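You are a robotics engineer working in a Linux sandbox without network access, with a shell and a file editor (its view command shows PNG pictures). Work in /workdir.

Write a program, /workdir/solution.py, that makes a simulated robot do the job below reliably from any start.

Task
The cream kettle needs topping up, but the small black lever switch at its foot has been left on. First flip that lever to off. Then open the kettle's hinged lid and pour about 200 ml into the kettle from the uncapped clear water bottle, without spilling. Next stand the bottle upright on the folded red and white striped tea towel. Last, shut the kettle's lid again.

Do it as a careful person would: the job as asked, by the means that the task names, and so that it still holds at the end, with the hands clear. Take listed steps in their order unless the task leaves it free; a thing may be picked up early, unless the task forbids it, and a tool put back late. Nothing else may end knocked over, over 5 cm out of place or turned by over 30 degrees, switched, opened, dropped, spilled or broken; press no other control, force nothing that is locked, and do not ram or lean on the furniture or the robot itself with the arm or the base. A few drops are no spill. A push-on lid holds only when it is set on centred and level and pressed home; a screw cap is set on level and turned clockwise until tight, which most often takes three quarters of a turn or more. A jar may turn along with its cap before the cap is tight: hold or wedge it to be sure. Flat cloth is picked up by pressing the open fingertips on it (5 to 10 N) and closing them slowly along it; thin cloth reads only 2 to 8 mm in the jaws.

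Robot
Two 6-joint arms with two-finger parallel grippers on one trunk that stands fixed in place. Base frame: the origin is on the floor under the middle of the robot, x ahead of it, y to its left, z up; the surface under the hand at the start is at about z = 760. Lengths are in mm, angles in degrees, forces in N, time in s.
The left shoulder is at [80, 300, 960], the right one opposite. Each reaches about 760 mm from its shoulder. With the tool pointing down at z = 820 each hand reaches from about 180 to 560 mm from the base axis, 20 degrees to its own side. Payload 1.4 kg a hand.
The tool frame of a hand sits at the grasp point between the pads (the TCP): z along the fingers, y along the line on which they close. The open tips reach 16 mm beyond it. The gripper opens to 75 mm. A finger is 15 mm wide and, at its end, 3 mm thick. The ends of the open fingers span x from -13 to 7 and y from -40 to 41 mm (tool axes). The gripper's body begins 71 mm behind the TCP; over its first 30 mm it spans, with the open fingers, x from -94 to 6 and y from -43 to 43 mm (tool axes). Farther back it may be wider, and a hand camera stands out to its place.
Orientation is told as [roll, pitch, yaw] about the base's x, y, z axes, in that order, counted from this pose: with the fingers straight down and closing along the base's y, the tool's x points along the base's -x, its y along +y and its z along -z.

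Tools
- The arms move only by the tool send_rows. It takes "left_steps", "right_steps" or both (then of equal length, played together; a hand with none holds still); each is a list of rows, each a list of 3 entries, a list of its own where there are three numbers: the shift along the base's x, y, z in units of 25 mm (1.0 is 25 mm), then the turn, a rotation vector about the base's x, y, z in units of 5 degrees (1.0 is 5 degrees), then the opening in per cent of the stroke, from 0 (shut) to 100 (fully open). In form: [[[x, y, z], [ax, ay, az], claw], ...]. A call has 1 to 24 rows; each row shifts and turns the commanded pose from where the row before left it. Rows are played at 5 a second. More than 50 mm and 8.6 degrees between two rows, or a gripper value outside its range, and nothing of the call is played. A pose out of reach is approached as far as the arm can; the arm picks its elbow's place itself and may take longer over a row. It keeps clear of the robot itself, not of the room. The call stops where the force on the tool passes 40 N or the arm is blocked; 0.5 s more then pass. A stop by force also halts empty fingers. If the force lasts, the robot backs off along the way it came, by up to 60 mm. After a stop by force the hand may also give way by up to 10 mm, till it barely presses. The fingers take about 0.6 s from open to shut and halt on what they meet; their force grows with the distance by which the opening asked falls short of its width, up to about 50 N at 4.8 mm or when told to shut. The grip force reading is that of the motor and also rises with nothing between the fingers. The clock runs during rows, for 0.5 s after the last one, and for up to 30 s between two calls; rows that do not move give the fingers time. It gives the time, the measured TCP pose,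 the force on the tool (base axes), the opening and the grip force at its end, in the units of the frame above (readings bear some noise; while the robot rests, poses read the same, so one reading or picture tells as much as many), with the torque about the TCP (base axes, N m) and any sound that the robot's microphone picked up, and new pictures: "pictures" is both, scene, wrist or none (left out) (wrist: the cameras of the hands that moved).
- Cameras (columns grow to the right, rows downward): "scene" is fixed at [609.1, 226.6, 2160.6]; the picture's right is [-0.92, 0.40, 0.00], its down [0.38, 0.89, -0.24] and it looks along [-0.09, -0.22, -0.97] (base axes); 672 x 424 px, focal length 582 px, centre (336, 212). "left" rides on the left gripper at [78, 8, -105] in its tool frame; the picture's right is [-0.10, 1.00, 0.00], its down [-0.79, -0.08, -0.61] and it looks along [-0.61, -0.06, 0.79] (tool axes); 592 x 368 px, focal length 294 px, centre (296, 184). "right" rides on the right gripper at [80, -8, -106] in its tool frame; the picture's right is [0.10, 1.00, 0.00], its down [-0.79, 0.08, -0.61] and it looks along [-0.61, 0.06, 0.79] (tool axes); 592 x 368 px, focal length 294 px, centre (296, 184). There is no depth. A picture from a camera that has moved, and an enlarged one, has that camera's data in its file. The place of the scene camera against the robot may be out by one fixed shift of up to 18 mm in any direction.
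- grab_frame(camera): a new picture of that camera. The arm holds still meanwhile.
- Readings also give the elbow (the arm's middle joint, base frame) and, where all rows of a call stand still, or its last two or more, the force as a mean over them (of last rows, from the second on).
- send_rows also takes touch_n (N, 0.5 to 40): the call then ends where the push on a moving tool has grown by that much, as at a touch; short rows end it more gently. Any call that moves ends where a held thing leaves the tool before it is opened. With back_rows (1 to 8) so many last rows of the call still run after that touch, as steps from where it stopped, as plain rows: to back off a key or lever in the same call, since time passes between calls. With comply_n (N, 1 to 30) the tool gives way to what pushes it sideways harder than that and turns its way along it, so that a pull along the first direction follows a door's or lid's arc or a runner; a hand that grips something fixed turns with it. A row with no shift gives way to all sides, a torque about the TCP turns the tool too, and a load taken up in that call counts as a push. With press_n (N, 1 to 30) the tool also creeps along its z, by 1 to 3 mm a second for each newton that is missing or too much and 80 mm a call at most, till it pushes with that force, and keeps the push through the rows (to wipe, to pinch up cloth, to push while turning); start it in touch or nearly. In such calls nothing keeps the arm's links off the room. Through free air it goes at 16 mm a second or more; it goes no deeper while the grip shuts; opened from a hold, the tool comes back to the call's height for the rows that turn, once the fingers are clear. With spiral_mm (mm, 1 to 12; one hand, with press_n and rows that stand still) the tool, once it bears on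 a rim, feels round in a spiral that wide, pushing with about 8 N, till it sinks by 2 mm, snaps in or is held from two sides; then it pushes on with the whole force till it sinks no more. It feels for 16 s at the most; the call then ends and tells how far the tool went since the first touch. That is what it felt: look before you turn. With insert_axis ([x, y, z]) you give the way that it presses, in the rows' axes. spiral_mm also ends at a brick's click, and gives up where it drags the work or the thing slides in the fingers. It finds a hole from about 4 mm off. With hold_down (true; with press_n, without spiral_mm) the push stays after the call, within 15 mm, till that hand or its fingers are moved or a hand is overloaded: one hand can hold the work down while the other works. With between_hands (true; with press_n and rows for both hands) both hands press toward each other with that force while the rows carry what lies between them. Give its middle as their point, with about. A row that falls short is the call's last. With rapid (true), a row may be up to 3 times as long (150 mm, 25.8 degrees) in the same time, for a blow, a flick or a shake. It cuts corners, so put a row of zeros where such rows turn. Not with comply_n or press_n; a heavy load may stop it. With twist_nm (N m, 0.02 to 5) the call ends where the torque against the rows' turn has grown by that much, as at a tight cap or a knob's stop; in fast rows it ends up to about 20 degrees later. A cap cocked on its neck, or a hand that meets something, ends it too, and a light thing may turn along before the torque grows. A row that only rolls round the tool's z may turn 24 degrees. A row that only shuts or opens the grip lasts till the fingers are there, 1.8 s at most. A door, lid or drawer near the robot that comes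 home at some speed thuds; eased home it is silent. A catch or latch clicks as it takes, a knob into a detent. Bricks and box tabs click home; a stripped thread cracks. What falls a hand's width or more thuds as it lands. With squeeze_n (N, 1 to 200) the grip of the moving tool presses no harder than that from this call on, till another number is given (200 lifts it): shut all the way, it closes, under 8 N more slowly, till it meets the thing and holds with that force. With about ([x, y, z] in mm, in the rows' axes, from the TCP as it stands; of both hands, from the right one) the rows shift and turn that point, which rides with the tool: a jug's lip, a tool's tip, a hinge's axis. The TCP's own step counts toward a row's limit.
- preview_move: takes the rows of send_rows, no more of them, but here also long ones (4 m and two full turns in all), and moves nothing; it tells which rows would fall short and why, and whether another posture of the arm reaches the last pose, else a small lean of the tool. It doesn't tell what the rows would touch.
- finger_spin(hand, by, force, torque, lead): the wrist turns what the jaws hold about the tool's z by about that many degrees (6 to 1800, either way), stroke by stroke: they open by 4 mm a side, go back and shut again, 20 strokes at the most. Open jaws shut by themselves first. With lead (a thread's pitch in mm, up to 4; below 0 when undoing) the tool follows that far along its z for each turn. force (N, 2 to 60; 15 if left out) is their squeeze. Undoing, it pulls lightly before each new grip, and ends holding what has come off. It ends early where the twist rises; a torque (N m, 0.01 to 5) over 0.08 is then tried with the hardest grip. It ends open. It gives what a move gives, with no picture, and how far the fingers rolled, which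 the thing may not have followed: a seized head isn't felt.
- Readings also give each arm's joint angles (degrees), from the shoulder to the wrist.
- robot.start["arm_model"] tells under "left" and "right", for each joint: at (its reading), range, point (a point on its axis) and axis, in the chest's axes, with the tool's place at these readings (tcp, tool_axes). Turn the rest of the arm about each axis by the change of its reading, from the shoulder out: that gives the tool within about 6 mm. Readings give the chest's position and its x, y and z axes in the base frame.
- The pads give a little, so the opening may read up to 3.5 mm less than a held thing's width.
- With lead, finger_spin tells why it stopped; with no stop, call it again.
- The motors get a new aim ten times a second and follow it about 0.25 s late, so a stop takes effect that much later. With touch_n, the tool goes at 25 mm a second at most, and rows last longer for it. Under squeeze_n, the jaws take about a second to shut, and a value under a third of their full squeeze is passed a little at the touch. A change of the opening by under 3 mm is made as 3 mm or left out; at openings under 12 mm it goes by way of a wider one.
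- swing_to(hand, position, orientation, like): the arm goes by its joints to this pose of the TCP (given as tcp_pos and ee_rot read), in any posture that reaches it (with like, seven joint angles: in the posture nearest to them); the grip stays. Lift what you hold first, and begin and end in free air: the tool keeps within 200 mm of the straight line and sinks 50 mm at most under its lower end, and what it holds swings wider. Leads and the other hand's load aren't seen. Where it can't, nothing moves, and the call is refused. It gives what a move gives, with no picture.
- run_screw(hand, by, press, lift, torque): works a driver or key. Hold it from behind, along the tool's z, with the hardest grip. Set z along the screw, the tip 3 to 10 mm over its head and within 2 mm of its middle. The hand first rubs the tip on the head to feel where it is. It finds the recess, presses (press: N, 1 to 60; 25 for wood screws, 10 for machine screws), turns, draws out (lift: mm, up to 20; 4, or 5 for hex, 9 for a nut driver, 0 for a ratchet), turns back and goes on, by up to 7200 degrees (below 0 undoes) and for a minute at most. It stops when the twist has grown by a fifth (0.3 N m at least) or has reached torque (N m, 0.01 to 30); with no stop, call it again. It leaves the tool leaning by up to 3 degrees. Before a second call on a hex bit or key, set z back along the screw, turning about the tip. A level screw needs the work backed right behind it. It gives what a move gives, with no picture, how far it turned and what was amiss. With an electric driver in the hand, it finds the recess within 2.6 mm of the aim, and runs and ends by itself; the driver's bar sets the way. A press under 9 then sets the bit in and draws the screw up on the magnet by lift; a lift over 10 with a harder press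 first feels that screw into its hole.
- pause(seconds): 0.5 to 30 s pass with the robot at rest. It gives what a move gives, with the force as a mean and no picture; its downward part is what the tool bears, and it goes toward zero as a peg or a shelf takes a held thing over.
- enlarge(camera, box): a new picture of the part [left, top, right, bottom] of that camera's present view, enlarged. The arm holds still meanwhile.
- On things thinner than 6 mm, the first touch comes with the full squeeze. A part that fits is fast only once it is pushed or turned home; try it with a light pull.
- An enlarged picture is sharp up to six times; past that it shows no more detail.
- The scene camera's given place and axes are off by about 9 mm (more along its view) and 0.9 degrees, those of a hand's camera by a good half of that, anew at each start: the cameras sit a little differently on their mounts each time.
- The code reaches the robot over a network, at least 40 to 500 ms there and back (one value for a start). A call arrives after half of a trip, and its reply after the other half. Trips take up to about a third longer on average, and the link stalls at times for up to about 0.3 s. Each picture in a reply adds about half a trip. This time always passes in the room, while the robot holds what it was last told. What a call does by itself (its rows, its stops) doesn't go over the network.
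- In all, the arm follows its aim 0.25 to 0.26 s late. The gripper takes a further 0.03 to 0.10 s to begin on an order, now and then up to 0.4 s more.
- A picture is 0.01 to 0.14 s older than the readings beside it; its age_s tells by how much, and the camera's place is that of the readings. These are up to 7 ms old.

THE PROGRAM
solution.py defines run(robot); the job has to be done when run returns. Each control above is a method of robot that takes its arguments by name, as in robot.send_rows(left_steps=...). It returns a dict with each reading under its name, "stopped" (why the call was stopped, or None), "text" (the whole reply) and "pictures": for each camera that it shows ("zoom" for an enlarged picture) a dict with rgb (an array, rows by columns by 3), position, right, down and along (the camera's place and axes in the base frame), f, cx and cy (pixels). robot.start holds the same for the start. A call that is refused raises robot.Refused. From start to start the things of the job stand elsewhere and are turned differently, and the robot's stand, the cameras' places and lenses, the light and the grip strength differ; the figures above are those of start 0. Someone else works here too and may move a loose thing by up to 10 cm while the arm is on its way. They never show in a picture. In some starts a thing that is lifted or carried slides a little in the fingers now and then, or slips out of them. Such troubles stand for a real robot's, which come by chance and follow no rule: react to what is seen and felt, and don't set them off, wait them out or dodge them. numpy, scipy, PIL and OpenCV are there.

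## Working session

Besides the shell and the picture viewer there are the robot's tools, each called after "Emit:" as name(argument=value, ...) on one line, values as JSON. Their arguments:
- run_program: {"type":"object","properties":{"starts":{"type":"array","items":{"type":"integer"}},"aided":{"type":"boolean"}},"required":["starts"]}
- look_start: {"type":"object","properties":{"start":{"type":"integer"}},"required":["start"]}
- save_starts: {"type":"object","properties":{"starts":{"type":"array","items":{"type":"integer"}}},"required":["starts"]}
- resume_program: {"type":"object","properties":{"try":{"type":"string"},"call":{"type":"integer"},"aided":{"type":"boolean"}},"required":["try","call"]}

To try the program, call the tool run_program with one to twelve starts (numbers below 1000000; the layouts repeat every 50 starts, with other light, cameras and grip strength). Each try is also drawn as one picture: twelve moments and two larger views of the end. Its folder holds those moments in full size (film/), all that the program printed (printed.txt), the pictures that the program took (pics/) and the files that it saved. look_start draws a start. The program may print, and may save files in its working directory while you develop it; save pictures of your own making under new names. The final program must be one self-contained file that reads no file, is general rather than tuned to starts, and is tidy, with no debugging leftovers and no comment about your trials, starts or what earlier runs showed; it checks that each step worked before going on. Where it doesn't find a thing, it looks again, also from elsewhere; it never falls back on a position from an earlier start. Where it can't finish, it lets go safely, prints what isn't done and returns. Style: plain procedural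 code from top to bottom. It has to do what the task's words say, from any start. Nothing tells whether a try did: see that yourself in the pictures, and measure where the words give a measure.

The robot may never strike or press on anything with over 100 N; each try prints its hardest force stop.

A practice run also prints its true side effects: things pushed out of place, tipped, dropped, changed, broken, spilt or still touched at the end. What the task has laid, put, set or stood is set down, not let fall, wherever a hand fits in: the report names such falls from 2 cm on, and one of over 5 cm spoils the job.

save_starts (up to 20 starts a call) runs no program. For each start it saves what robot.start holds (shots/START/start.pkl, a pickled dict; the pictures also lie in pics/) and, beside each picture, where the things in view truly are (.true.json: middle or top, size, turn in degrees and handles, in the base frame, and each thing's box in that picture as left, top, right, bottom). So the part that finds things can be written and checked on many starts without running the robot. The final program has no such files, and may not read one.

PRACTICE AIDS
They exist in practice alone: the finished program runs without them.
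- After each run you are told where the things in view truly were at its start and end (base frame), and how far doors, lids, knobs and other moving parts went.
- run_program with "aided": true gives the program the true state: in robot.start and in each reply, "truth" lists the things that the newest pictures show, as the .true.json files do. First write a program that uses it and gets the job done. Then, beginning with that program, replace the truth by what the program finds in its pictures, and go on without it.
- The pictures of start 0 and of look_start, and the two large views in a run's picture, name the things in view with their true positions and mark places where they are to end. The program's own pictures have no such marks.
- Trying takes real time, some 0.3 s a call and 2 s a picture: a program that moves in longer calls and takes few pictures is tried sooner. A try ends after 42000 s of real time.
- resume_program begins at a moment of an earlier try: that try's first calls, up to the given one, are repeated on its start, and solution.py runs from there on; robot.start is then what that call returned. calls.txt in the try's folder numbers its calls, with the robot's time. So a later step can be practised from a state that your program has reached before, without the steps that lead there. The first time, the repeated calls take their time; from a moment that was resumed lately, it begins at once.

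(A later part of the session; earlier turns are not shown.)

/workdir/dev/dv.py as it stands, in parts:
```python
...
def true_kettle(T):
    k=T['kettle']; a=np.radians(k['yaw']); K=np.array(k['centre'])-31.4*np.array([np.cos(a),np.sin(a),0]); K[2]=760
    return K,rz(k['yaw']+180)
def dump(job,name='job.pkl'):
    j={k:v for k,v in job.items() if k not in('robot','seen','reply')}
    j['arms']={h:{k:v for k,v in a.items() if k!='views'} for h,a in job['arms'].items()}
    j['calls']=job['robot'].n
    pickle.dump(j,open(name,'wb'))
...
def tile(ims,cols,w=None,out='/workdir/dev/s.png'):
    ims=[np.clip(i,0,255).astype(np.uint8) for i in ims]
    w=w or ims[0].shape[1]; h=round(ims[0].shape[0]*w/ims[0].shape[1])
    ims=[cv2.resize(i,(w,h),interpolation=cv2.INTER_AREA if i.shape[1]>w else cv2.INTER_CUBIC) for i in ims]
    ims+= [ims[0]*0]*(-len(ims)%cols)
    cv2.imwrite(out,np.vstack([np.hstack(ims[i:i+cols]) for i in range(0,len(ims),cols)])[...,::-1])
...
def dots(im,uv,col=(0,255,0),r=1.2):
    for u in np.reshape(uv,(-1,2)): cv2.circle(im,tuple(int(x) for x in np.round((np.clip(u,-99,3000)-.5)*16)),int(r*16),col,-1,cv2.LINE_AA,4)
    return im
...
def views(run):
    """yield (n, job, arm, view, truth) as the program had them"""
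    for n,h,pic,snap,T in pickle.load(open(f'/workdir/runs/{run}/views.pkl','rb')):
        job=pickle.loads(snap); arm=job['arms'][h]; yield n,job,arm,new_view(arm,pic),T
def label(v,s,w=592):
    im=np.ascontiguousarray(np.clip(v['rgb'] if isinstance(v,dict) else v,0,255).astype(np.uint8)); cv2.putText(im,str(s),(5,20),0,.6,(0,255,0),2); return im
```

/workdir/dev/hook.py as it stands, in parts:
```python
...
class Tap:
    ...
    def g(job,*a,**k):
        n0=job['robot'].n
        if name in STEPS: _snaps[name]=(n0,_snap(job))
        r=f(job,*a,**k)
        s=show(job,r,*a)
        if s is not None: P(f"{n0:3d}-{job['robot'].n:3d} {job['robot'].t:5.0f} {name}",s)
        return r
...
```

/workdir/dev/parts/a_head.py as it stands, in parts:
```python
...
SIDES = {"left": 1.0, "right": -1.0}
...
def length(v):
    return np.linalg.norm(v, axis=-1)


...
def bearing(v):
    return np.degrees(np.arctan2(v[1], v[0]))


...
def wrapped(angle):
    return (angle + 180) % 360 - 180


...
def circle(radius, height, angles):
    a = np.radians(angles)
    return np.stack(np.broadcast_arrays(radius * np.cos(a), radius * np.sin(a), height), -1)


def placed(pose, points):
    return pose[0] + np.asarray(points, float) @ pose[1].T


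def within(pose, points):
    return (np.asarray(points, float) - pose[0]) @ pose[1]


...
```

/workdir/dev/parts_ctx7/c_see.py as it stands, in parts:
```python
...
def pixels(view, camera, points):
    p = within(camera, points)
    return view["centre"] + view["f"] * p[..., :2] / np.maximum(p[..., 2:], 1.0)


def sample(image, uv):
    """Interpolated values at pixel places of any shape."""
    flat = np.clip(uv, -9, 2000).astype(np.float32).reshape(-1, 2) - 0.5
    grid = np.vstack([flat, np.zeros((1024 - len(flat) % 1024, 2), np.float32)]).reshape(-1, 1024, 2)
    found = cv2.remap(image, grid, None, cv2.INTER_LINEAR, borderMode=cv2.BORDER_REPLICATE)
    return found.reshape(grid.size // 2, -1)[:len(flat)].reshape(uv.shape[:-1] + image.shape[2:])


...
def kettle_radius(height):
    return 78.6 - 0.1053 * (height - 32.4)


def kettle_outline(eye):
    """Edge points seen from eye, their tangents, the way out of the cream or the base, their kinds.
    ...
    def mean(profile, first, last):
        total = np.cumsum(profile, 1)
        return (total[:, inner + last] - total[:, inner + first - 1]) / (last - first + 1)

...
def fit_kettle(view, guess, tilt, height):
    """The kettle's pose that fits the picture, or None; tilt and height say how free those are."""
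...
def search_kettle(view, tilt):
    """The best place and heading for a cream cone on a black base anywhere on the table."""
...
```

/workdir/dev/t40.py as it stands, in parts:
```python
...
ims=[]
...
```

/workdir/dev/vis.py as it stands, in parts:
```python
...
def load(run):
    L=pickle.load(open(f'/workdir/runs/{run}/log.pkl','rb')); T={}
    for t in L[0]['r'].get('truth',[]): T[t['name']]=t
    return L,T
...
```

```bash
cd /workdir/dev && export OMP_NUM_THREADS=1 && cat > t69.py <<'E'
from dv import *
run,hand,a,b=sys.argv[1],sys.argv[2],int(sys.argv[3]),int(sys.argv[4]); ims=[]
for n,job,arm,v,T in views(run):
    if arm['hand']!=hand or not a<=n<=b or v['f']>330: continue
    K=true_kettle(T) if 'kettle' in T else job['kettle']
    eye=within(K,v['camera'][0]); g=search_kettle(v,5); v['share']=0; v['edges']=[[]]
    p=fit_kettle(v,g,5,40); s1=(p is not None,round(v['share'],2),len(v['edges'][0]))
    im=label(v,n); dots(im,pixels(v,v['camera'],placed(g,kettle_outline(within(g,v['camera'][0]))[0])),(255,0,0),1)
    v['share']=0; v['edges']=[[]]; p2=fit_kettle(v,K,5,40); s2=(p2 is not None,round(v['share'],2),len(v['edges'][0]))
    if len(v['edges'])>1: dots(im,v['edges'][1],r=1)
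    print(n,round(bearing(eye)),round(length(eye)),'search',(g[0]-K[0]).round(),round(wrapped(bearing(g[1][:,0])-bearing(K[1][:,0]))),s1,'true',s2); ims.append(im)
tile(ims[:12],3,592)
E
python3 t69.py 029_start32 left 24 130
```

```text
26 35 517 search [  9.  11. -43.] 4 (False, np.float64(0.41), 65) true (False, np.float64(0.4), 63)
28 31 697 search [-13.  21. -21.] -1 (False, np.float64(0.48), 80) true (False, np.float64(0.48), 79)
31 55 616 search [ 10.  14. -23.] -1 (False, np.float64(0.43), 66) true (False, np.float64(0.42), 65)
33 43 471 search [ -0.   3. -24.] -2 (False, np.float64(0.4), 59) true (False, np.float64(0.4), 60)
35 29 626 search [  3.  -7. -24.] -1 (False, np.float64(0.47), 76) true (False, np.float64(0.48), 75)
37 55 564 search [  7.  10. -19.] -3 (False, np.float64(0.51), 81) true (False, np.float64(0.51), 81)
39 32 508 search [ -6.   8. -18.] -1 (False, np.float64(0.41), 67) true (False, np.float64(0.41), 67)
41 31 654 search [ -0.   2. -33.] 0 (False, np.float64(0.49), 81) true (False, np.float64(0.48), 80)
43 27 742 search [  2. -19. -22.] 0 (False, np.float64(0.56), 84) true (False, np.float64(0.57), 84)
46 32 570 search [ -4.  16. -26.] 0 (False, np.float64(0.35), 56) true (False, np.float64(0.37), 57)
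48 33 564 search [  3.  -0. -37.] -1 (False, np.float64(0.42), 67) true (False, np.float64(0.43), 69)
50 41 658 search [ -5.  -1. -19.] 1 (False, np.float64(0.37), 59) true (False, np.float64(0.37), 59)
57 29 625 search [-11. -21. -10.] 1 (False, np.float64(0.37), 35) true (False, np.float64(0.35), 35)
60 23 623 search [-18.  -9. -26.] -4 (False, np.float64(0.46), 69) true (False, np.float64(0.48), 68)
74 43 299 search [ 19.   8. -28.] 6 (False, np.float64(0.41), 54) true (False, np.float64(0.41), 54)
77 71 346 search [ 18.  21. -12.] 1 (False, np.float64(0.3), 36) true (False, np.float64(0.29), 35)
79 72 426 search [  5.  17. -23.] -5 (False, np.float64(0.48), 70) true (False, np.float64(0.48), 70)
83 32 572 search [  9.  12. -48.] 2 (False, np.float64(0.41), 61) true (False, np.float64(0.39), 61)
86 37 587 search [ 13.  -7. -50.] 2 (False, np.float64(0.42), 59) true (False, np.float64(0.41), 58)
88 41 540 search [  1.   5. -23.] -1 (False, np.float64(0.51), 81) true (False, np.float64(0.51), 81)
90 33 567 search [  2.  -3. -22.] 0 (False, np.float64(0.42), 65) true (False, np.float64(0.41), 64)
93 35 517 search [  9.  11. -49.] 4 (False, np.float64(0.36), 58) true (False, np.float64(0.37), 59)
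95 36 447 search [ -4.   6. -12.] -5 (False, np.float64(0.36), 52) true (False, np.float64(0.36), 52)
97 42 301 search [117.  26. -44.] 168 (False, np.float64(0.34), 25) true (False, 0, 0)
99 42 343 search [ 0.  7. -6.] 2 (False, np.float64(0.36), 47) true (False, np.float64(0.36), 47)
102 55 560 search [  7.  10. -19.] -3 (False, np.float64(0.5), 80) true (False, np.float64(0.51), 81)
104 41 543 search [ 12.   5. -31.] -1 (False, np.float64(0.45), 73) true (False, np.float64(0.45), 73)
106 43 404 search [  6.   8. -30.] 2 (False, np.float64(0.43), 63) true (False, np.float64(0.43), 63)
108 59 586 search [  6.  13. -34.] -5 (False, np.float64(0.4), 59) true (False, np.float64(0.45), 65)
110 42 346 search [  3.   8. -16.] 2 (False, np.float64(0.51), 72) true (False, np.float64(0.51), 73)
112 48 550 search [  7.   8. -29.] -1 (False, np.float64(0.47), 74) true (False, np.float64(0.47), 74)
114 43 473 search [  2.   8. -28.] 1 (False, np.float64(0.41), 60) true (False, np.float64(0.41), 60)
116 59 410 search [ 2.  7. -8.] 0 (False, np.float64(0.54), 68) true (False, np.float64(0.54), 68)
118 59 454 search [  7.  13. -28.] -1 (False, np.float64(0.51), 76) true (False, np.float64(0.51), 77)
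122 36 453 search [  8.   6. -29.] 2 (False, np.float64(0.32), 51) true (False, np.float64(0.32), 51)
125 37 513 search [ 12.  -2. -42.] -1 (False, np.float64(0.46), 70) true (False, np.float64(0.46), 70)
127 64 505 search [-0.  9. -7.] -3 (False, np.float64(0.5), 79) true (False, np.float64(0.5), 79)
129 33 564 search [ -9.   6. -19.] -1 (False, np.float64(0.49), 78) true (False, np.float64(0.48), 77)
```

View /workdir/dev/s.png

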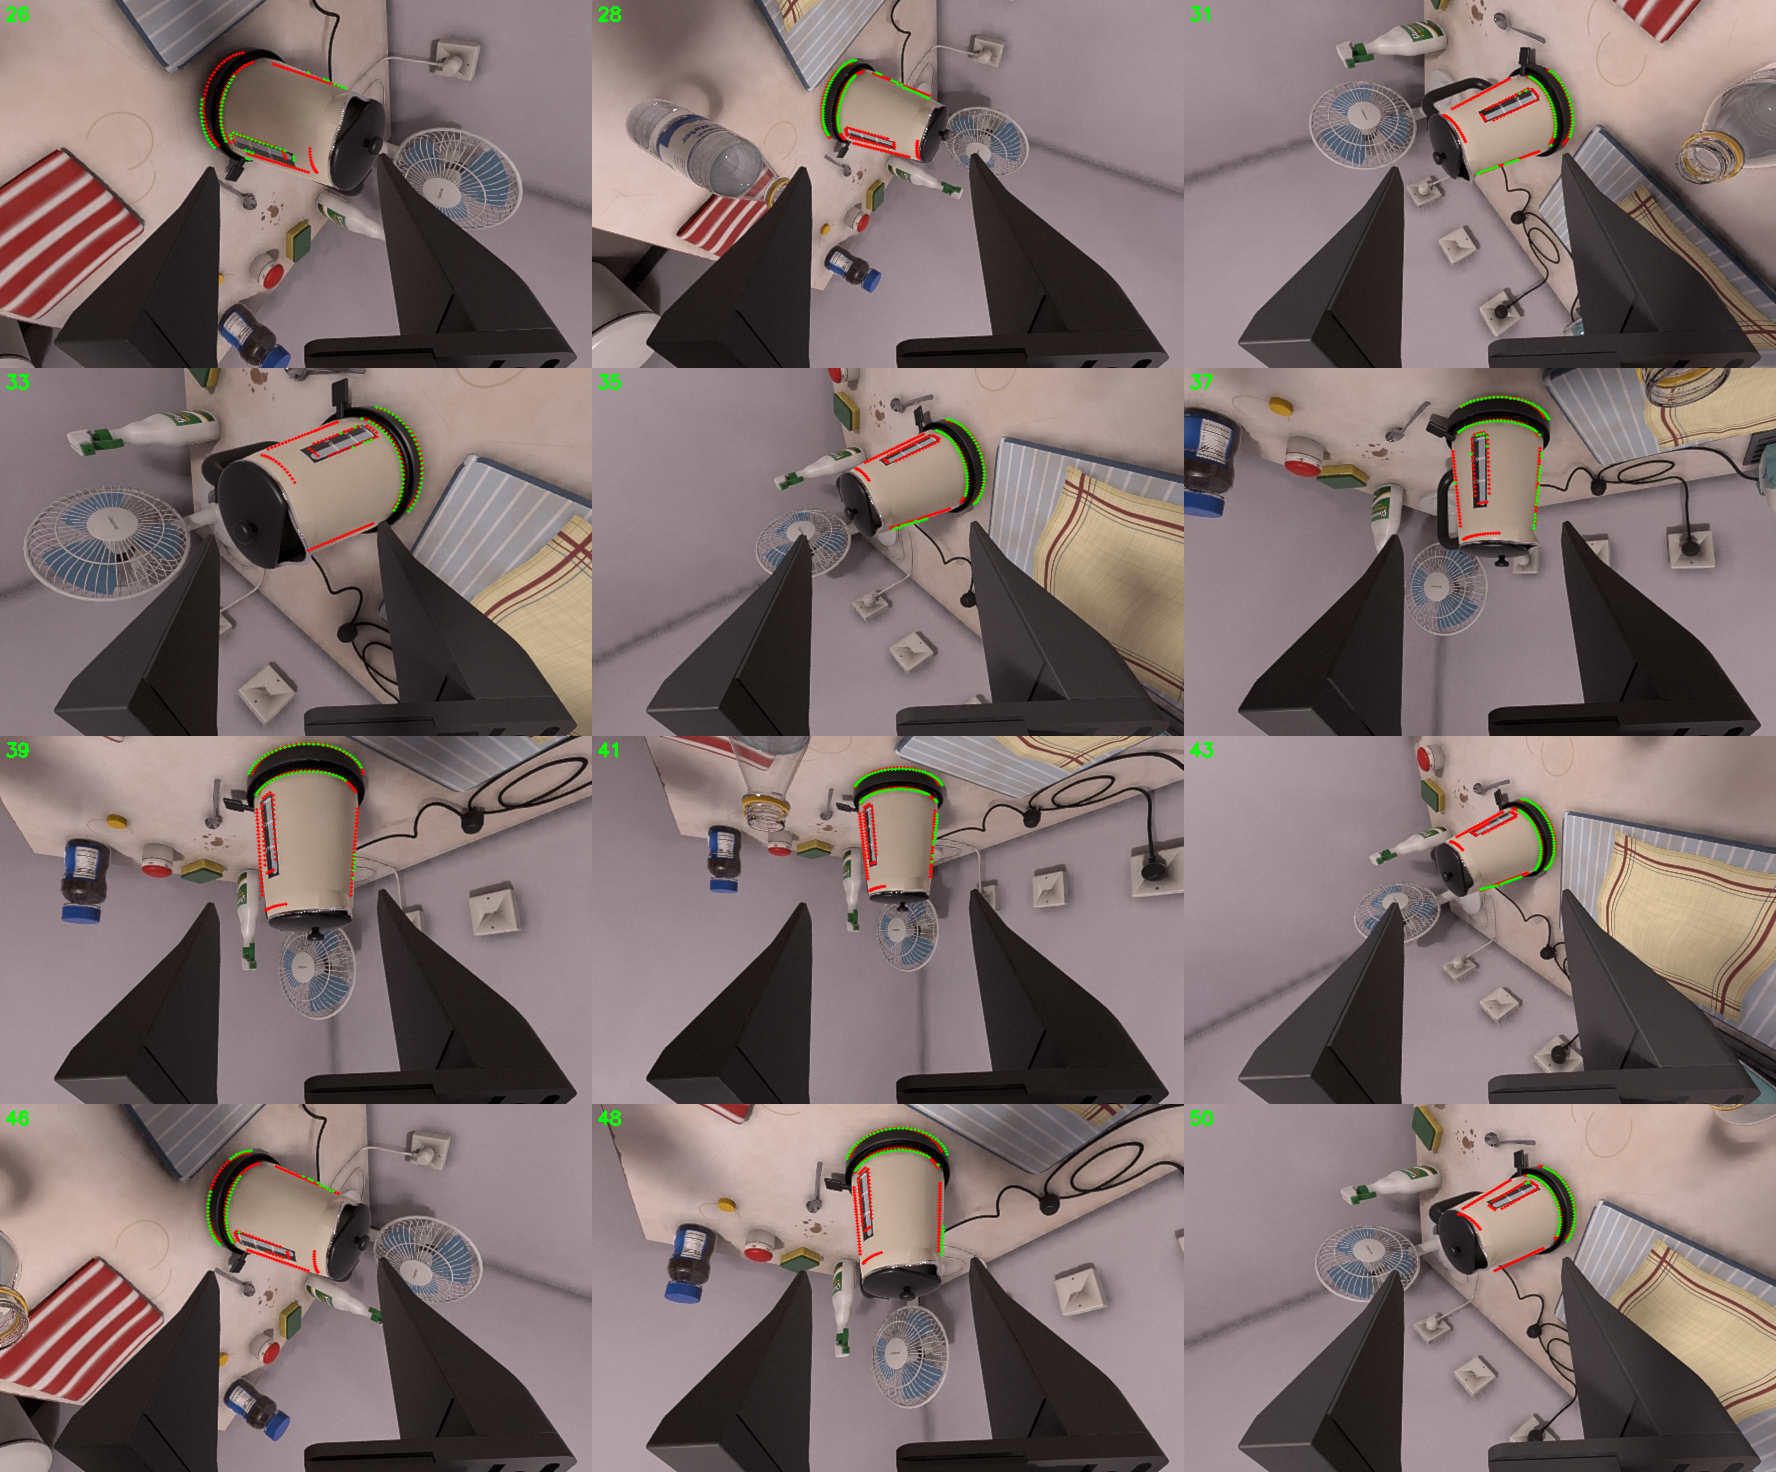

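```bash
cd /workdir/dev && export OMP_NUM_THREADS=1 && cat > t70.py <<'E'
from dv import *
np.set_printoptions(precision=2)
def tones(rgb):
    rgb=rgb.astype(np.float32); s=np.log(cv2.GaussianBlur(rgb,(0,0),1.0)+8); light=cv2.GaussianBlur(rgb.mean(2),(0,0),.6)
    return s[...,:2]-s[...,1:],light
out={}
for run in sorted(glob.glob('/workdir/runs/02[5-9]_start*')):
    if not os.path.exists(run+'/views.pkl'): continue
    r=run.split('/')[-1]; D={'left':[],'right':[]}; t0={}
    for n,job,arm,v,T in views(r):
        t0[arm['hand']]=arm['tint']
        if v['f']>330: continue
        t,l=tones(v['rgb']); m=np.median(t[l>np.percentile(l,85)],0); k=[np.nan]*2
        if 'kettle' in T and len(arm['views']) >=0 and n>30 and arm['hold'] is None and job['kettle'] is not None:
            K=job['kettle']; e=bearing(within(K,v['camera'][0])); z=np.arange(60,170,10.)[:,None]
            P=placed(K,circle(kettle_radius(z),z,e+np.arange(-35,36,5.))).reshape(-1,3); uv=pixels(v,v['camera'],P); ok=(sample(v['free'],uv)>.5)&(sample(v['dark'],uv)<.1)
            if ok.sum()>100: k=np.median(sample(t,uv)[ok],0)
        D[arm['hand']].append(np.r_[m,k])
    for h,d in D.items():
        d=np.array(d); out[r,h]=d,t0[h]; med=np.median(d[:,:2],0)
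        print(r[2:],h[0],'start-med',t0[h]-med,'first',(d[:4,1]-med[1]),'med',med,'kettle-med',np.nanmedian(d[:,2:],0)-med,'kettle y range',np.nanpercentile(d[:,3],[5,95])-med[1])
pickle.dump(out,open('/tmp/tint.pkl','wb'))
E
python3 t70.py 2>&1 | cut -c1-170
```

```text
Traceback (most recent call last):
  File "/workdir/dev/t70.py", line 14, in <module>
    if 'kettle' in T and len(arm['views']) >=0 and n>30 and arm['hold'] is None and job['kettle'] is not None:
                             ~~~^^^^^^^^^
KeyError: 'views'
```

```bash
cd /workdir/dev && export OMP_NUM_THREADS=1 && sed -i "s/ and len(arm\['views'\]) >=0//" t70.py && python3 t70.py 2>&1 | cut -c1-170
```

```text
5_start15 l start-med [-0.   -0.01] first [ 0.01  0.01  0.   -0.  ] med [0.1  0.06] kettle-med [0.01 0.07] kettle y range [0.07 0.08]
5_start15 r start-med [0. 0.] first [ 0.    0.02  0.01 -0.  ] med [0.1  0.05] kettle-med [0.02 0.08] kettle y range [0.08 0.09]
5_start20 l start-med [-0.   -0.01] first [ 0.    0.01  0.02 -0.  ] med [0.14 0.06] kettle-med [0.   0.08] kettle y range [0.07 0.09]
5_start20 r start-med [0. 0.] first [ 0.    0.01 -0.01  0.02] med [0.15 0.06] kettle-med [0.01 0.08] kettle y range [0.08 0.08]
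5_start21 l start-med [-0. -0.] first [ 0.    0.01  0.   -0.  ] med [0.11 0.03] kettle-med [0.   0.08] kettle y range [0.07 0.08]
5_start21 r start-med [0. 0.] first [ 0.01 -0.01 -0.    0.  ] med [0.1  0.03] kettle-med [0.02 0.08] kettle y range [0.08 0.08]
5_start37 l start-med [ 0. -0.] first [0.01 0.   0.   0.01] med [0.09 0.01] kettle-med [0.01 0.07] kettle y range [0.07 0.08]
5_start37 r start-med [0.01 0.  ] first [ 0.01  0.01 -0.   -0.06] med [ 0.09 -0.01] kettle-med [0.02 0.08] kettle y range [0.07 0.08]
5_start4 l start-med [-0. -0.] first [ 0.   -0.    0.01  0.01] med [0.09 0.03] kettle-med [0.01 0.07] kettle y range [0.07 0.08]
5_start4 r start-med [0.01 0.  ] first [-0.06  0.01  0.01  0.01] med [0.08 0.02] kettle-med [0.02 0.08] kettle y range [0.08 0.09]
5_start42 l start-med [-0. -0.] first [ 0.    0.   -0.    0.01] med [0.09 0.04] kettle-med [0.02 0.08] kettle y range [0.08 0.09]
5_start42 r start-med [0. 0.] first [ 0.    0.    0.01 -0.06] med [0.1  0.03] kettle-med [0.01 0.08] kettle y range [0.07 0.08]
5_start43 l start-med [-0.   -0.01] first [ 0.    0.   -0.   -0.01] med [ 0.05 -0.01] kettle-med [0.   0.07] kettle y range [0.06 0.08]
5_start43 r start-med [0.01 0.  ] first [-0.    0.01  0.    0.01] med [0.13 0.03] kettle-med [0.01 0.07] kettle y range [0.07 0.08]
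5_start47 l start-med [ 0. -0.] first [0.01 0.01 0.   0.01] med [0.08 0.  ] kettle-med [0.01 0.07] kettle y range [0.07 0.09]
5_start47 r start-med [0.01 0.  ] first [-0.01 -0.   -0.    0.01] med [ 0.09 -0.  ] kettle-med [0.01 0.07] kettle y range [0.07 0.08]
Traceback (most recent call last):
  File "/workdir/dev/t70.py", line 20, in <module>
    d=np.array(d); out[r,h]=d,t0[h]; med=np.median(d[:,:2],0)
                              ~~^^^
KeyError: 'left'
```

```bash
cd /workdir/dev && export OMP_NUM_THREADS=1 && sed -i "s/02\[5-9\]_start/02[7-9]_start/" t70.py && python3 t70.py 2>&1 | cut -c1-170; python3 - <<'E'
from dv import *
np.set_printoptions(precision=2)
out=[]
for s in range(50):
    st=pickle.load(open(f'/workdir/shots/{s}/start.pkl','rb')); r=[]
    for h in SIDES:
        rgb=st['pictures'][h]['rgb'].astype(np.float32); sm=np.log(cv2.GaussianBlur(rgb,(0,0),1.0)+8); l=cv2.GaussianBlur(rgb.mean(2),(0,0),.6); t=(sm[...,:2]-sm[...,1:])[l>np.percentile(l,85)]
        r+=list(np.median(t,0))
    out.append(r)
out=np.array(out); print(np.percentile(out,[0,5,50,95,100],axis=0)); print([(s,out[s]) for s in (3,17,32,44,45)])
E
```

```text
7_start16 l start-med [-0. -0.] first [ 0.  0. -0.  0.] med [0.12 0.06] kettle-med [0.01 0.08] kettle y range [0.08 0.09]
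7_start16 r start-med [0.01 0.01] first [-0.02  0.01  0.01  0.01] med [0.12 0.09] kettle-med [0.02 0.09] kettle y range [0.09 0.09]
7_start2 l start-med [0. 0.] first [ 0.    0.    0.02 -0.06] med [0.07 0.01] kettle-med [0.01 0.08] kettle y range [0.07 0.09]
7_start2 r start-med [0.01 0.  ] first [ 0.01  0.01 -0.    0.  ] med [0.1  0.02] kettle-med [0.01 0.07] kettle y range [0.07 0.07]
7_start22 l start-med [-0. -0.] first [ 0.01 -0.    0.   -0.  ] med [0.11 0.05] kettle-med [0.01 0.08] kettle y range [0.06 0.09]
7_start22 r start-med [0.01 0.  ] first [0.01 0.01 0.   0.02] med [0.1  0.05] kettle-med [0.02 0.08] kettle y range [0.08 0.09]
7_start35 l start-med [-0.01 -0.  ] first [0.01 0.01 0.01 0.01] med [-0.05 -0.08] kettle-med [0.01 0.07] kettle y range [0.07 0.08]
7_start35 r start-med [0. 0.] first [ 0.01  0.    0.   -0.  ] med [ 0.05 -0.03] kettle-med [0.01 0.07] kettle y range [0.07 0.07]
7_start41 l start-med [0. 0.] first [0.05 0.02 0.04 0.01] med [0.11 0.04] kettle-med [0.01 0.09] kettle y range [0.08 0.1 ]
7_start41 r start-med [ 0. -0.] first [-0.02 -0.    0.    0.  ] med [0.14 0.08] kettle-med [0.01 0.07] kettle y range [0.07 0.08]
7_start46 l start-med [-0.01 -0.01] first [-0.    0.   -0.01 -0.  ] med [0.11 0.04] kettle-med [-0.    0.07] kettle y range [0.06 0.07]
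7_start46 r start-med [ 0.01 -0.  ] first [0.01 0.   0.   0.  ] med [0.1  0.04] kettle-med [0.01 0.07] kettle y range [0.07 0.08]
7_start6 l start-med [0.01 0.04] first [ 0.02  0.05  0.01 -0.02] med [0.14 0.05] kettle-med [0.02 0.12] kettle y range [0.11 0.13]
7_start6 r start-med [0.01 0.  ] first [ 0.   -0.    0.01  0.01] med [0.09 0.06] kettle-med [0.02 0.08] kettle y range [0.07 0.08]
7_start7 l start-med [-0.01 -0.  ] first [-0.  0.  0.  0.] med [0.12 0.01] kettle-med [0.   0.07] kettle y range [0.07 0.09]
7_start7 r start-med [0. 0.] first [0.01 0.   0.   0.  ] med [ 0.   -0.04] kettle-med [0.01 0.07] kettle y range [0.07 0.08]
9_start17 l start-med [0.   0.02] first [ 0. -0. -0.  0.] med [0.09 0.02] kettle-med [0.   0.08] kettle y range [0.07 0.09]
9_start17 r start-med [0.01 0.01] first [ 0.01  0.   -0.02  0.01] med [ 0.05 -0.03] kettle-med [0.01 0.08] kettle y range [0.07 0.08]
9_start2 l start-med [ 0. -0.] first [ 0.    0.    0.02 -0.06] med [0.07 0.01] kettle-med [0.01 0.08] kettle y range [0.07 0.09]
9_start2 r start-med [0.01 0.  ] first [0.01 0.01 0.   0.  ] med [0.1  0.02] kettle-med [0.01 0.07] kettle y range [0.07 0.08]
9_start3 l start-med [0.01 0.04] first [-0.02  0.06  0.05  0.01] med [ 0.06 -0.01] kettle-med [0.02 0.12] kettle y range [0.11 0.12]
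9_start3 r start-med [0.01 0.01] first [ 0.    0.   -0.06  0.01] med [0.06 0.  ] kettle-med [0.04 0.09] kettle y range [0.08 0.09]
9_start32 l start-med [0.   0.01] first [-0.02  0.   -0.01  0.  ] med [0.12 0.05] kettle-med [0.   0.06] kettle y range [0.05 0.07]
9_start32 r start-med [0. 0.] first [ 0.01 -0.    0.02  0.01] med [0.11 0.03] kettle-med [0.   0.07] kettle y range [0.07 0.08]
9_start44 l start-med [0.   0.01] first [-0.    0.01 -0.01  0.01] med [0.09 0.02] kettle-med [0.   0.07] kettle y range [0.06 0.08]
9_start44 r start-med [0.01 0.01] first [ 0.    0.02 -0.01  0.01] med [0.11 0.04] kettle-med [0.   0.07] kettle y range [0.07 0.08]
9_start46 l start-med [-0.01 -0.01] first [ 0.    0.   -0.01  0.  ] med [0.11 0.03] kettle-med [-0.    0.07] kettle y range [0.06 0.08]
9_start46 r start-med [ 0.   -0.01] first [ 0.01 -0.    0.    0.  ] med [0.1  0.04] kettle-med [0.01 0.07] kettle y range [0.07 0.08]
[[-0.06 -0.08 -0.01 -0.07]
 [ 0.02 -0.02  0.03 -0.03]
 [ 0.09  0.02  0.1   0.02]
 [ 0.13  0.07  0.14  0.07]
 [ 0.2   0.1   0.16  0.11]]
[(3, array([0.08, 0.03, 0.08, 0.01], dtype=float32)), (17, array([ 0.1 ,  0.04,  0.06, -0.02], dtype=float32)), (32, array([0.12, 0.06, 0.11, 0.03], dtype=float32)), (44, array([0.09, 0.03, 0.12, 0.05], dtype=float32)), (45, array([0.13, 0.1 , 0.12, 0.11], dtype=float32))]
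```

```bash
cd /workdir/dev; wc -l parts/*.py; cat parts/a_head.py parts/b_move.py
```

```text
  272 parts/a_head.py
  106 parts/b_move.py
  313 parts/c_see.py
  117 parts/c_things.py
  345 parts/d_room.py
   64 parts/e_lever.py
  164 parts/f_lid.py
  300 parts/g_carry.py
   41 parts/h_run.py
 1722 total
"""Switch the kettle off, top it up from the bottle, stand the bottle on the towel, shut the lid.

Lengths are in mm and angles in degrees. Everything is found with the two hand cameras.
"""
import itertools

import cv2
import numpy as np
from scipy.optimize import least_squares
from scipy.sparse.csgraph import dijkstra
from scipy.spatial.transform import Rotation

TABLE = 760.0
UP = np.array([0.0, 0.0, 1.0])
NO_PUSH = np.zeros(3)

# The arms
SIDES = {"left": 1.0, "right": -1.0}
LOWEST = np.array([-148.0, -88, 2, -88, -88, -118])
HIGHEST = np.array([148.0, 118, 175, 88, 88, 118])
FRICTION_LAG = np.array([0.18, 0.43, 0.42, 0.34, 0.26, 0.29])
STIFFNESS = np.radians([80.0, 80, 80, 12, 12, 12])
BACKLASH = np.array([0.12, 0.06, 0.02, 0.02, 0.02, 0.0])
WRIST_TO_TCP = np.array([44.0, 0, 166.3])
TOOL_DOWN = np.diag([-1.0, 1, -1])
TOOL_AHEAD = np.array([[0.0, 0, 1], [0, 1, 0], [-1, 0, 0]])
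STROKE = 75.0
OUT_OF_REACH = "out of reach"

# The kettle, from the middle of its foot, with x toward the spout
RIM = 212.0
HINGE = np.array([-62.0, 0, 214])
KNOB = np.array([11.0, 0, 236.7])
LID_AJAR = 3.0
LID_LOW = 14.0
LID_RAISED = 24.0
LID_OPEN = 82.0
LEVER_BEARING = 120.0
LEVER_PIVOT = np.array([73.0, 0, 38])
LEVER_ON = 14.0
HOOK_GAP = 46.0
KNOB_GAP = 42.0

# The bottle, from the middle of its foot, and the towel
RING = 198.0
LIP = np.array([12.0, 0, 213])
BOTTLE_NEAR = 75.0
GRIPS = ((12, 102, 0), (20, 92, 2), (6, 112, 3), (28, 85, 5))  # pitch, height, cost
TOWEL_TOP = 17.0

# Pouring, in grams or ml: what the bottle holds back at each tilt follows from its shape
WANTED = 200.0
BOTTLE_MASS = 58.0
HELD_BACK = (21, 43, 76, 116, 205, 297, 341, 381, 412, 434, 450, 473, 487, 497)
AT_TILT = (97, 95, 93, 91, 87, 83, 81, 79, 77, 75, 73, 69, 65, 59)
STILL_RUNNING = 14.0


class Unfinished(Exception):
    """The job cannot go on."""


class Slipped(Unfinished):
    """The bottle has left the hand."""


# ---------------------------------------------------------------- geometry

def rx(angle):
    c, s = np.cos(np.radians(angle)), np.sin(np.radians(angle))
    return np.array([[1, 0, 0], [0, c, -s], [0, s, c]])


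def ry(angle):
    c, s = np.cos(np.radians(angle)), np.sin(np.radians(angle))
    return np.array([[c, 0, s], [0, 1, 0], [-s, 0, c]])


def rz(angle):
    c, s = np.cos(np.radians(angle)), np.sin(np.radians(angle))
    return np.array([[c, -s, 0], [s, c, 0], [0, 0, 1]])


def turn_by(vector):
    return Rotation.from_rotvec(np.radians(vector)).as_matrix()


def turn_of(matrix):
    return np.degrees(Rotation.from_matrix(matrix).as_rotvec())


def length(v):
    return np.linalg.norm(v, axis=-1)


def unit(v):
    return v / (length(v)[..., None] + 1e-9)


def bearing(v):
    return np.degrees(np.arctan2(v[1], v[0]))


def elevation(v):
    return bearing([length(v[:2]), v[2]])


def wrapped(angle):
    return (angle + 180) % 360 - 180


def pointing(heading, pitch, roll=0.0):
    """Tool axes with the fingers along a heading, pitched below the level."""
    return rz(heading) @ ry(pitch) @ TOOL_AHEAD @ rz(roll)


def circle(radius, height, angles):
    a = np.radians(angles)
    return np.stack(np.broadcast_arrays(radius * np.cos(a), radius * np.sin(a), height), -1)


def placed(pose, points):
    return pose[0] + np.asarray(points, float) @ pose[1].T


def within(pose, points):
    return (np.asarray(points, float) - pose[0]) @ pose[1]


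def chained(outer, inner):
    return placed(outer, inner[0]), outer[1] @ inner[1]


def inverted(pose):
    return -pose[0] @ pose[1], pose[1].T


def shifted(pose, by):
    return pose[0] + by, pose[1]


def backed(pose, distance):
    return pose[0] - distance * pose[1][:, 2], pose[1]


def between(start, end, count):
    turn = turn_of(end[1] @ start[1].T)
    return [(start[0] + t * (end[0] - start[0]), turn_by(t * turn) @ start[1])
            for t in np.linspace(0, 1, count + 1)[1:]]


# ---------------------------------------------------------------- arm model

def links(arm, q):
    """The tool's pose, and the places of shoulder, elbow and the two wrist joints."""
    swing = rz(q[0])
    shoulder = arm["root"] + 20 * swing[:, 0]
    elbow = shoulder + swing @ ry(q[1]) @ [0, 0, 264.0]
    wrist = elbow + swing @ ry(q[1] + q[2] - 90) @ [245, 0, 60.0]
    bent = swing @ ry(q[1] + q[2] + q[3] - 90)
    palm = wrist + 74 * bent[:, 0]
    axes = bent @ rz(q[4]) @ TOOL_AHEAD @ rz(q[5])
    return (palm + axes @ arm["tcp"], axes), (shoulder, elbow, wrist, palm)


def forward(arm, q):
    return links(arm, q)[0]


def inverse(arm, pose):
    """Joint angles for a tool pose; None where it is out of reach."""
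    palm = pose[0] - pose[1] @ arm["tcp"] - arm["root"]
    swing = bearing(palm)
    axes = rz(-swing) @ pose[1]
    sideways = np.degrees(np.arcsin(np.clip(axes[1, 2], -1, 1)))
    pitch = bearing([axes[0, 2], -axes[2, 2]])
    roll = bearing((pointing(0, pitch) @ rx(-sideways)).T @ axes[:, 0])
    out = np.hypot(palm[0], palm[1]) - 20 - 74 * np.cos(np.radians(pitch))
    up = palm[2] + 74 * np.sin(np.radians(pitch))
    forearm = np.hypot(245, 60)
    cosine = (out ** 2 + up ** 2 - 264 ** 2 - forearm ** 2) / (2 * 264 * forearm)
    if abs(cosine) > 1:
        return None
    bend = np.arccos(cosine)
    lean = bearing([up, out]) - bearing([264 + forearm * cosine, forearm * np.sin(bend)])
    elbow = np.degrees(bend) + bearing([245, 60])
    return np.array([swing, lean, elbow, pitch + 90 - lean - elbow, sideways, roll])


def leeway(q):
    """Degrees to the nearest joint limit or to the stretched elbow."""
    if q is None:
        return -99.0
    return min((q - LOWEST).min(), (HIGHEST - q).min(), (q[2] - 22) / 2)


def joint_axes(arm, q):
    (_, axes), (_, elbow, wrist, palm) = links(arm, q)
    across = rz(q[0])[:, 1]
    lines = np.array([UP, across, across, across, np.cross(unit(palm - wrist), across), axes[:, 2]])
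    return lines, np.array([arm["root"], arm["root"] + 20 * rz(q[0])[:, 0], elbow, wrist, palm, palm])


def weight_torques(arm, q):
    """Torque in N m that the arm's own weight and its load put on each joint."""
    (tcp, axes), (shoulder, elbow, wrist, palm) = links(arm, q)
    lines, pivots = joint_axes(arm, q)
    masses = np.array([1.3, 1.0, 0.45, 0.4, 0.75, arm["load"]])
    places = np.array([(shoulder + elbow) / 2, (elbow + wrist) / 2, palm, palm + 20 * axes[:, 2],
                       palm + axes @ [15, 0, 80], tcp])
    carried = np.array([1, 2, 3, 4, 5, 5]) >= np.arange(6)[:, None]
    moments = (carried * masses) @ places - (carried @ masses)[:, None] * pivots
    return (np.cross(moments, -9.81e-3 * UP) * lines).sum(1)


def give_under(arm, q, force, point):
    """How far the joints must be commanded beyond q for the hand to push with a force at a point."""
    lines, pivots = joint_axes(arm, q)
    return (np.cross((point - pivots) / 1000, force) * lines).sum(1) / STIFFNESS


def give_to_load(arm, q, load):
    return give_under(arm, q, 9.81 * load * UP, forward(arm, q)[0])


def misreading(arm, q):
    """How far the joints truly lie from their readings."""
    return arm["offsets"] + arm["flex"] * weight_torques(arm, q)


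def joints_now(arm):
    return arm["read"] + misreading(arm, arm["read"]) + arm["slack"]


def tool_now(arm):
    return forward(arm, joints_now(arm))


def read_pose(reply, hand):
    axes = Rotation.from_euler("xyz", reply[hand + "_ee_rot"], degrees=True).as_matrix()
    return np.array(reply[hand + "_tcp_pos"], float), axes @ TOOL_DOWN


def camera_axes(picture):
    u, _, v = np.linalg.svd(np.array([picture["right"], picture["down"], picture["along"]]).T)
    return u @ v


def new_arm(robot, hand):
    """An arm as it truly is; under "told" is the arm that readings and commands stand for."""
    tool = read_pose(robot.start, hand)
    picture = robot.start["pictures"][hand]
    told = dict(root=np.array([60, 300 * SIDES[hand], 960.0]), tcp=WRIST_TO_TCP)
    arm = dict(told, told=told, hand=hand, side=SIDES[hand], home=inverse(told, tool), aim=tool, adrift=False,
               sag=np.zeros(6), way=np.zeros(6), extra=np.zeros(6), opening=STROKE, load=0.0, hold=None,
               offsets=np.zeros(6), flex=np.zeros(6), slack=np.zeros(6), skew=np.zeros(3), views=[], kettle=None,
               mount=chained(inverted(tool), (np.array(picture["position"]), camera_axes(picture))),
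               brightest=picture["rgb"].max(2), tint=None)
    take_readings(arm, robot.start)
    return arm


def take_readings(arm, reply):
    hand = arm["hand"]
    read = inverse(arm["told"], read_pose(reply, hand))
    moved = read - arm.get("read", read)
    arm["slack"] = np.clip(arm["slack"] - moved * (abs(moved) > 0.1), -BACKLASH, BACKLASH)
    arm["read"] = read
    arm["gap"] = reply[hand + "_finger_gap"]
    arm["posture"] = reply[hand + "_joint angles"]
    arm["resting"] = arm_points(arm, joints_now(arm), arm["gap"], hold=arm["hold"])


# ---------------------------------------------------------------- moving

def send(job, arm, poses, **options):
    """Play commanded poses as rows. Returns why the call was stopped, or None."""
    rows, last = [], arm["aim"]
    for pose in poses:
        rows.append([((pose[0] - last[0]) / 25).tolist(), (turn_of(pose[1] @ last[1].T) / 5).tolist(),
                     100 * arm["opening"] / STROKE])
        last = pose
    reply = job["robot"].send_rows(**{arm["hand"] + "_steps": rows}, **options)
    for each in job["arms"].values():
        take_readings(each, reply)
    job["clicked"] |= "click" in reply["text"]
    arm["aim"] = read_pose(reply, arm["hand"]) if reply["stopped"] else last
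    arm["adrift"] |= bool(reply["stopped"]) or OUT_OF_REACH in reply["text"]
    if OUT_OF_REACH in reply["text"] and not reply["stopped"]:
        command = forward(arm["told"], arm["read"] + arm["sag"] + give_to_load(arm, arm["read"], arm["load"]))
        if length(command[0] - last[0]) > 25:
            arm["aim"] = command
        return OUT_OF_REACH
    return reply["stopped"]


def confirm_aim(job, arm):
    """After rows that were stopped or fell short the command is not known exactly: give it anew as a whole."""
    if arm["adrift"]:
        angles = Rotation.from_matrix(arm["aim"][1] @ TOOL_DOWN).as_euler("xyz", degrees=True)
        take_readings(arm, job["robot"].swing_to(hand=arm["hand"], position=arm["aim"][0].tolist(),
                                                 orientation=angles.tolist(), like=arm["posture"]))
        arm["adrift"] = False


def eased(arm, commands, speed):
    """The rows, call by call, that ease in and out along a chain of joint commands."""
    fine = np.array([a + t * (b - a) for a, b in zip(commands, commands[1:]) for t in (0, .25, .5, .75)]
                    + [commands[-1]])
    poses = [forward(arm, q) for q in fine]
    steps = [max(length(b[0] - a[0]), 5.8 * length(turn_of(b[1] @ a[1].T))) + 1e-6
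             for a, b in zip(poses, poses[1:])]
    run = np.r_[0, np.cumsum(steps)]
    calls = int(np.ceil(1.5 * run[-1] / speed / 23))
    count = int(np.ceil(1.5 * run[-1] / speed / calls)) + 1
    t = np.arange(1, count + 1) / count
    marks = run[-1] * (np.arange(calls)[:, None] + t * t * (3 - 2 * t)) / calls
    return np.stack([np.interp(marks, run, column) for column in fine.T], -1)


def follow(job, arm, path, speed=40.0, push=None, load=None):
    """Move through true joint angles, with the commands ahead of the friction.

    speed is the longest row in mm; with None each posture is one row. push is the force to end with
    where the hand is in touch with something; such a move learns nothing about the joints' sag. load
    is the mass that the hand bears at the end. Returns why the move was stopped, or None.
    """
    wanted = np.array([arm["read"]] + [q - misreading(arm, q) - arm["slack"] for q in path])
    ways, way = [arm["way"]], arm["way"]
    for step in np.diff(wanted, axis=0):
        way = np.clip(way + step / 0.2, -1, 1)
        ways.append(way)
    commands = wanted + arm["sag"] + FRICTION_LAG * np.array(ways)
    loads = np.linspace(arm["load"], arm["load"] if load is None else load, len(commands))[1:]
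    commands[1:] += [give_to_load(arm, q, mass) for q, mass in zip(path, loads)]
    arm["load"] = loads[-1]
    extra = np.zeros(6) if push is None else give_under(arm, path[-1], push, forward(arm, path[-1])[0])
    commands += np.linspace(arm["extra"], extra, len(commands))
    commands[0] = inverse(arm["told"], arm["aim"])
    for rows in [commands[1:]] if speed is None else eased(arm, commands, speed):
        stopped = send(job, arm, [forward(arm["told"], q) for q in rows])
        if stopped:
            arm.update(sag=np.zeros(6), way=np.zeros(6), extra=np.zeros(6))
            return stopped
    arm["way"], arm["extra"] = way, extra
    if push is None:
        arm["sag"] = np.clip(arm["sag"] + 0.7 * (wanted[-1] - arm["read"]), -8, 8)
    return None


def solved(arm, poses):
    path = [inverse(arm, pose) for pose in poses]
    if min(map(leeway, path)) < -3:
        raise Unfinished("the %s arm cannot reach far enough" % arm["hand"])
    return path


def glide(job, arm, pose, speed=15.0, **options):
    """Move the tool in a straight line."""
    now = tool_now(arm)
    count = 1 + int(max(length(pose[0] - now[0]) / 15, length(turn_of(pose[1] @ now[1].T)) / 5))
    return follow(job, arm, solved(arm, between(now, pose, count)), speed, **options)


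def reach(job, arm, pose, speed=10.0, tolerance=1.5):
    """Glide to a pose and correct until the tool rests there. Returns whether it came near."""
    for attempt in range(6):
        now = tool_now(arm)
        miss = max(length(pose[0] - now[0]), 2 * length(turn_of(pose[1] @ now[1].T)))
        if miss < tolerance or attempt == 5 or glide(job, arm, pose, speed if attempt == 0 else 6):
            break
    return miss < tolerance + 4


def set_fingers(job, arm, opening, **options):
    arm["opening"] = opening
    send(job, arm, [arm["aim"]] * 4, **options)
```

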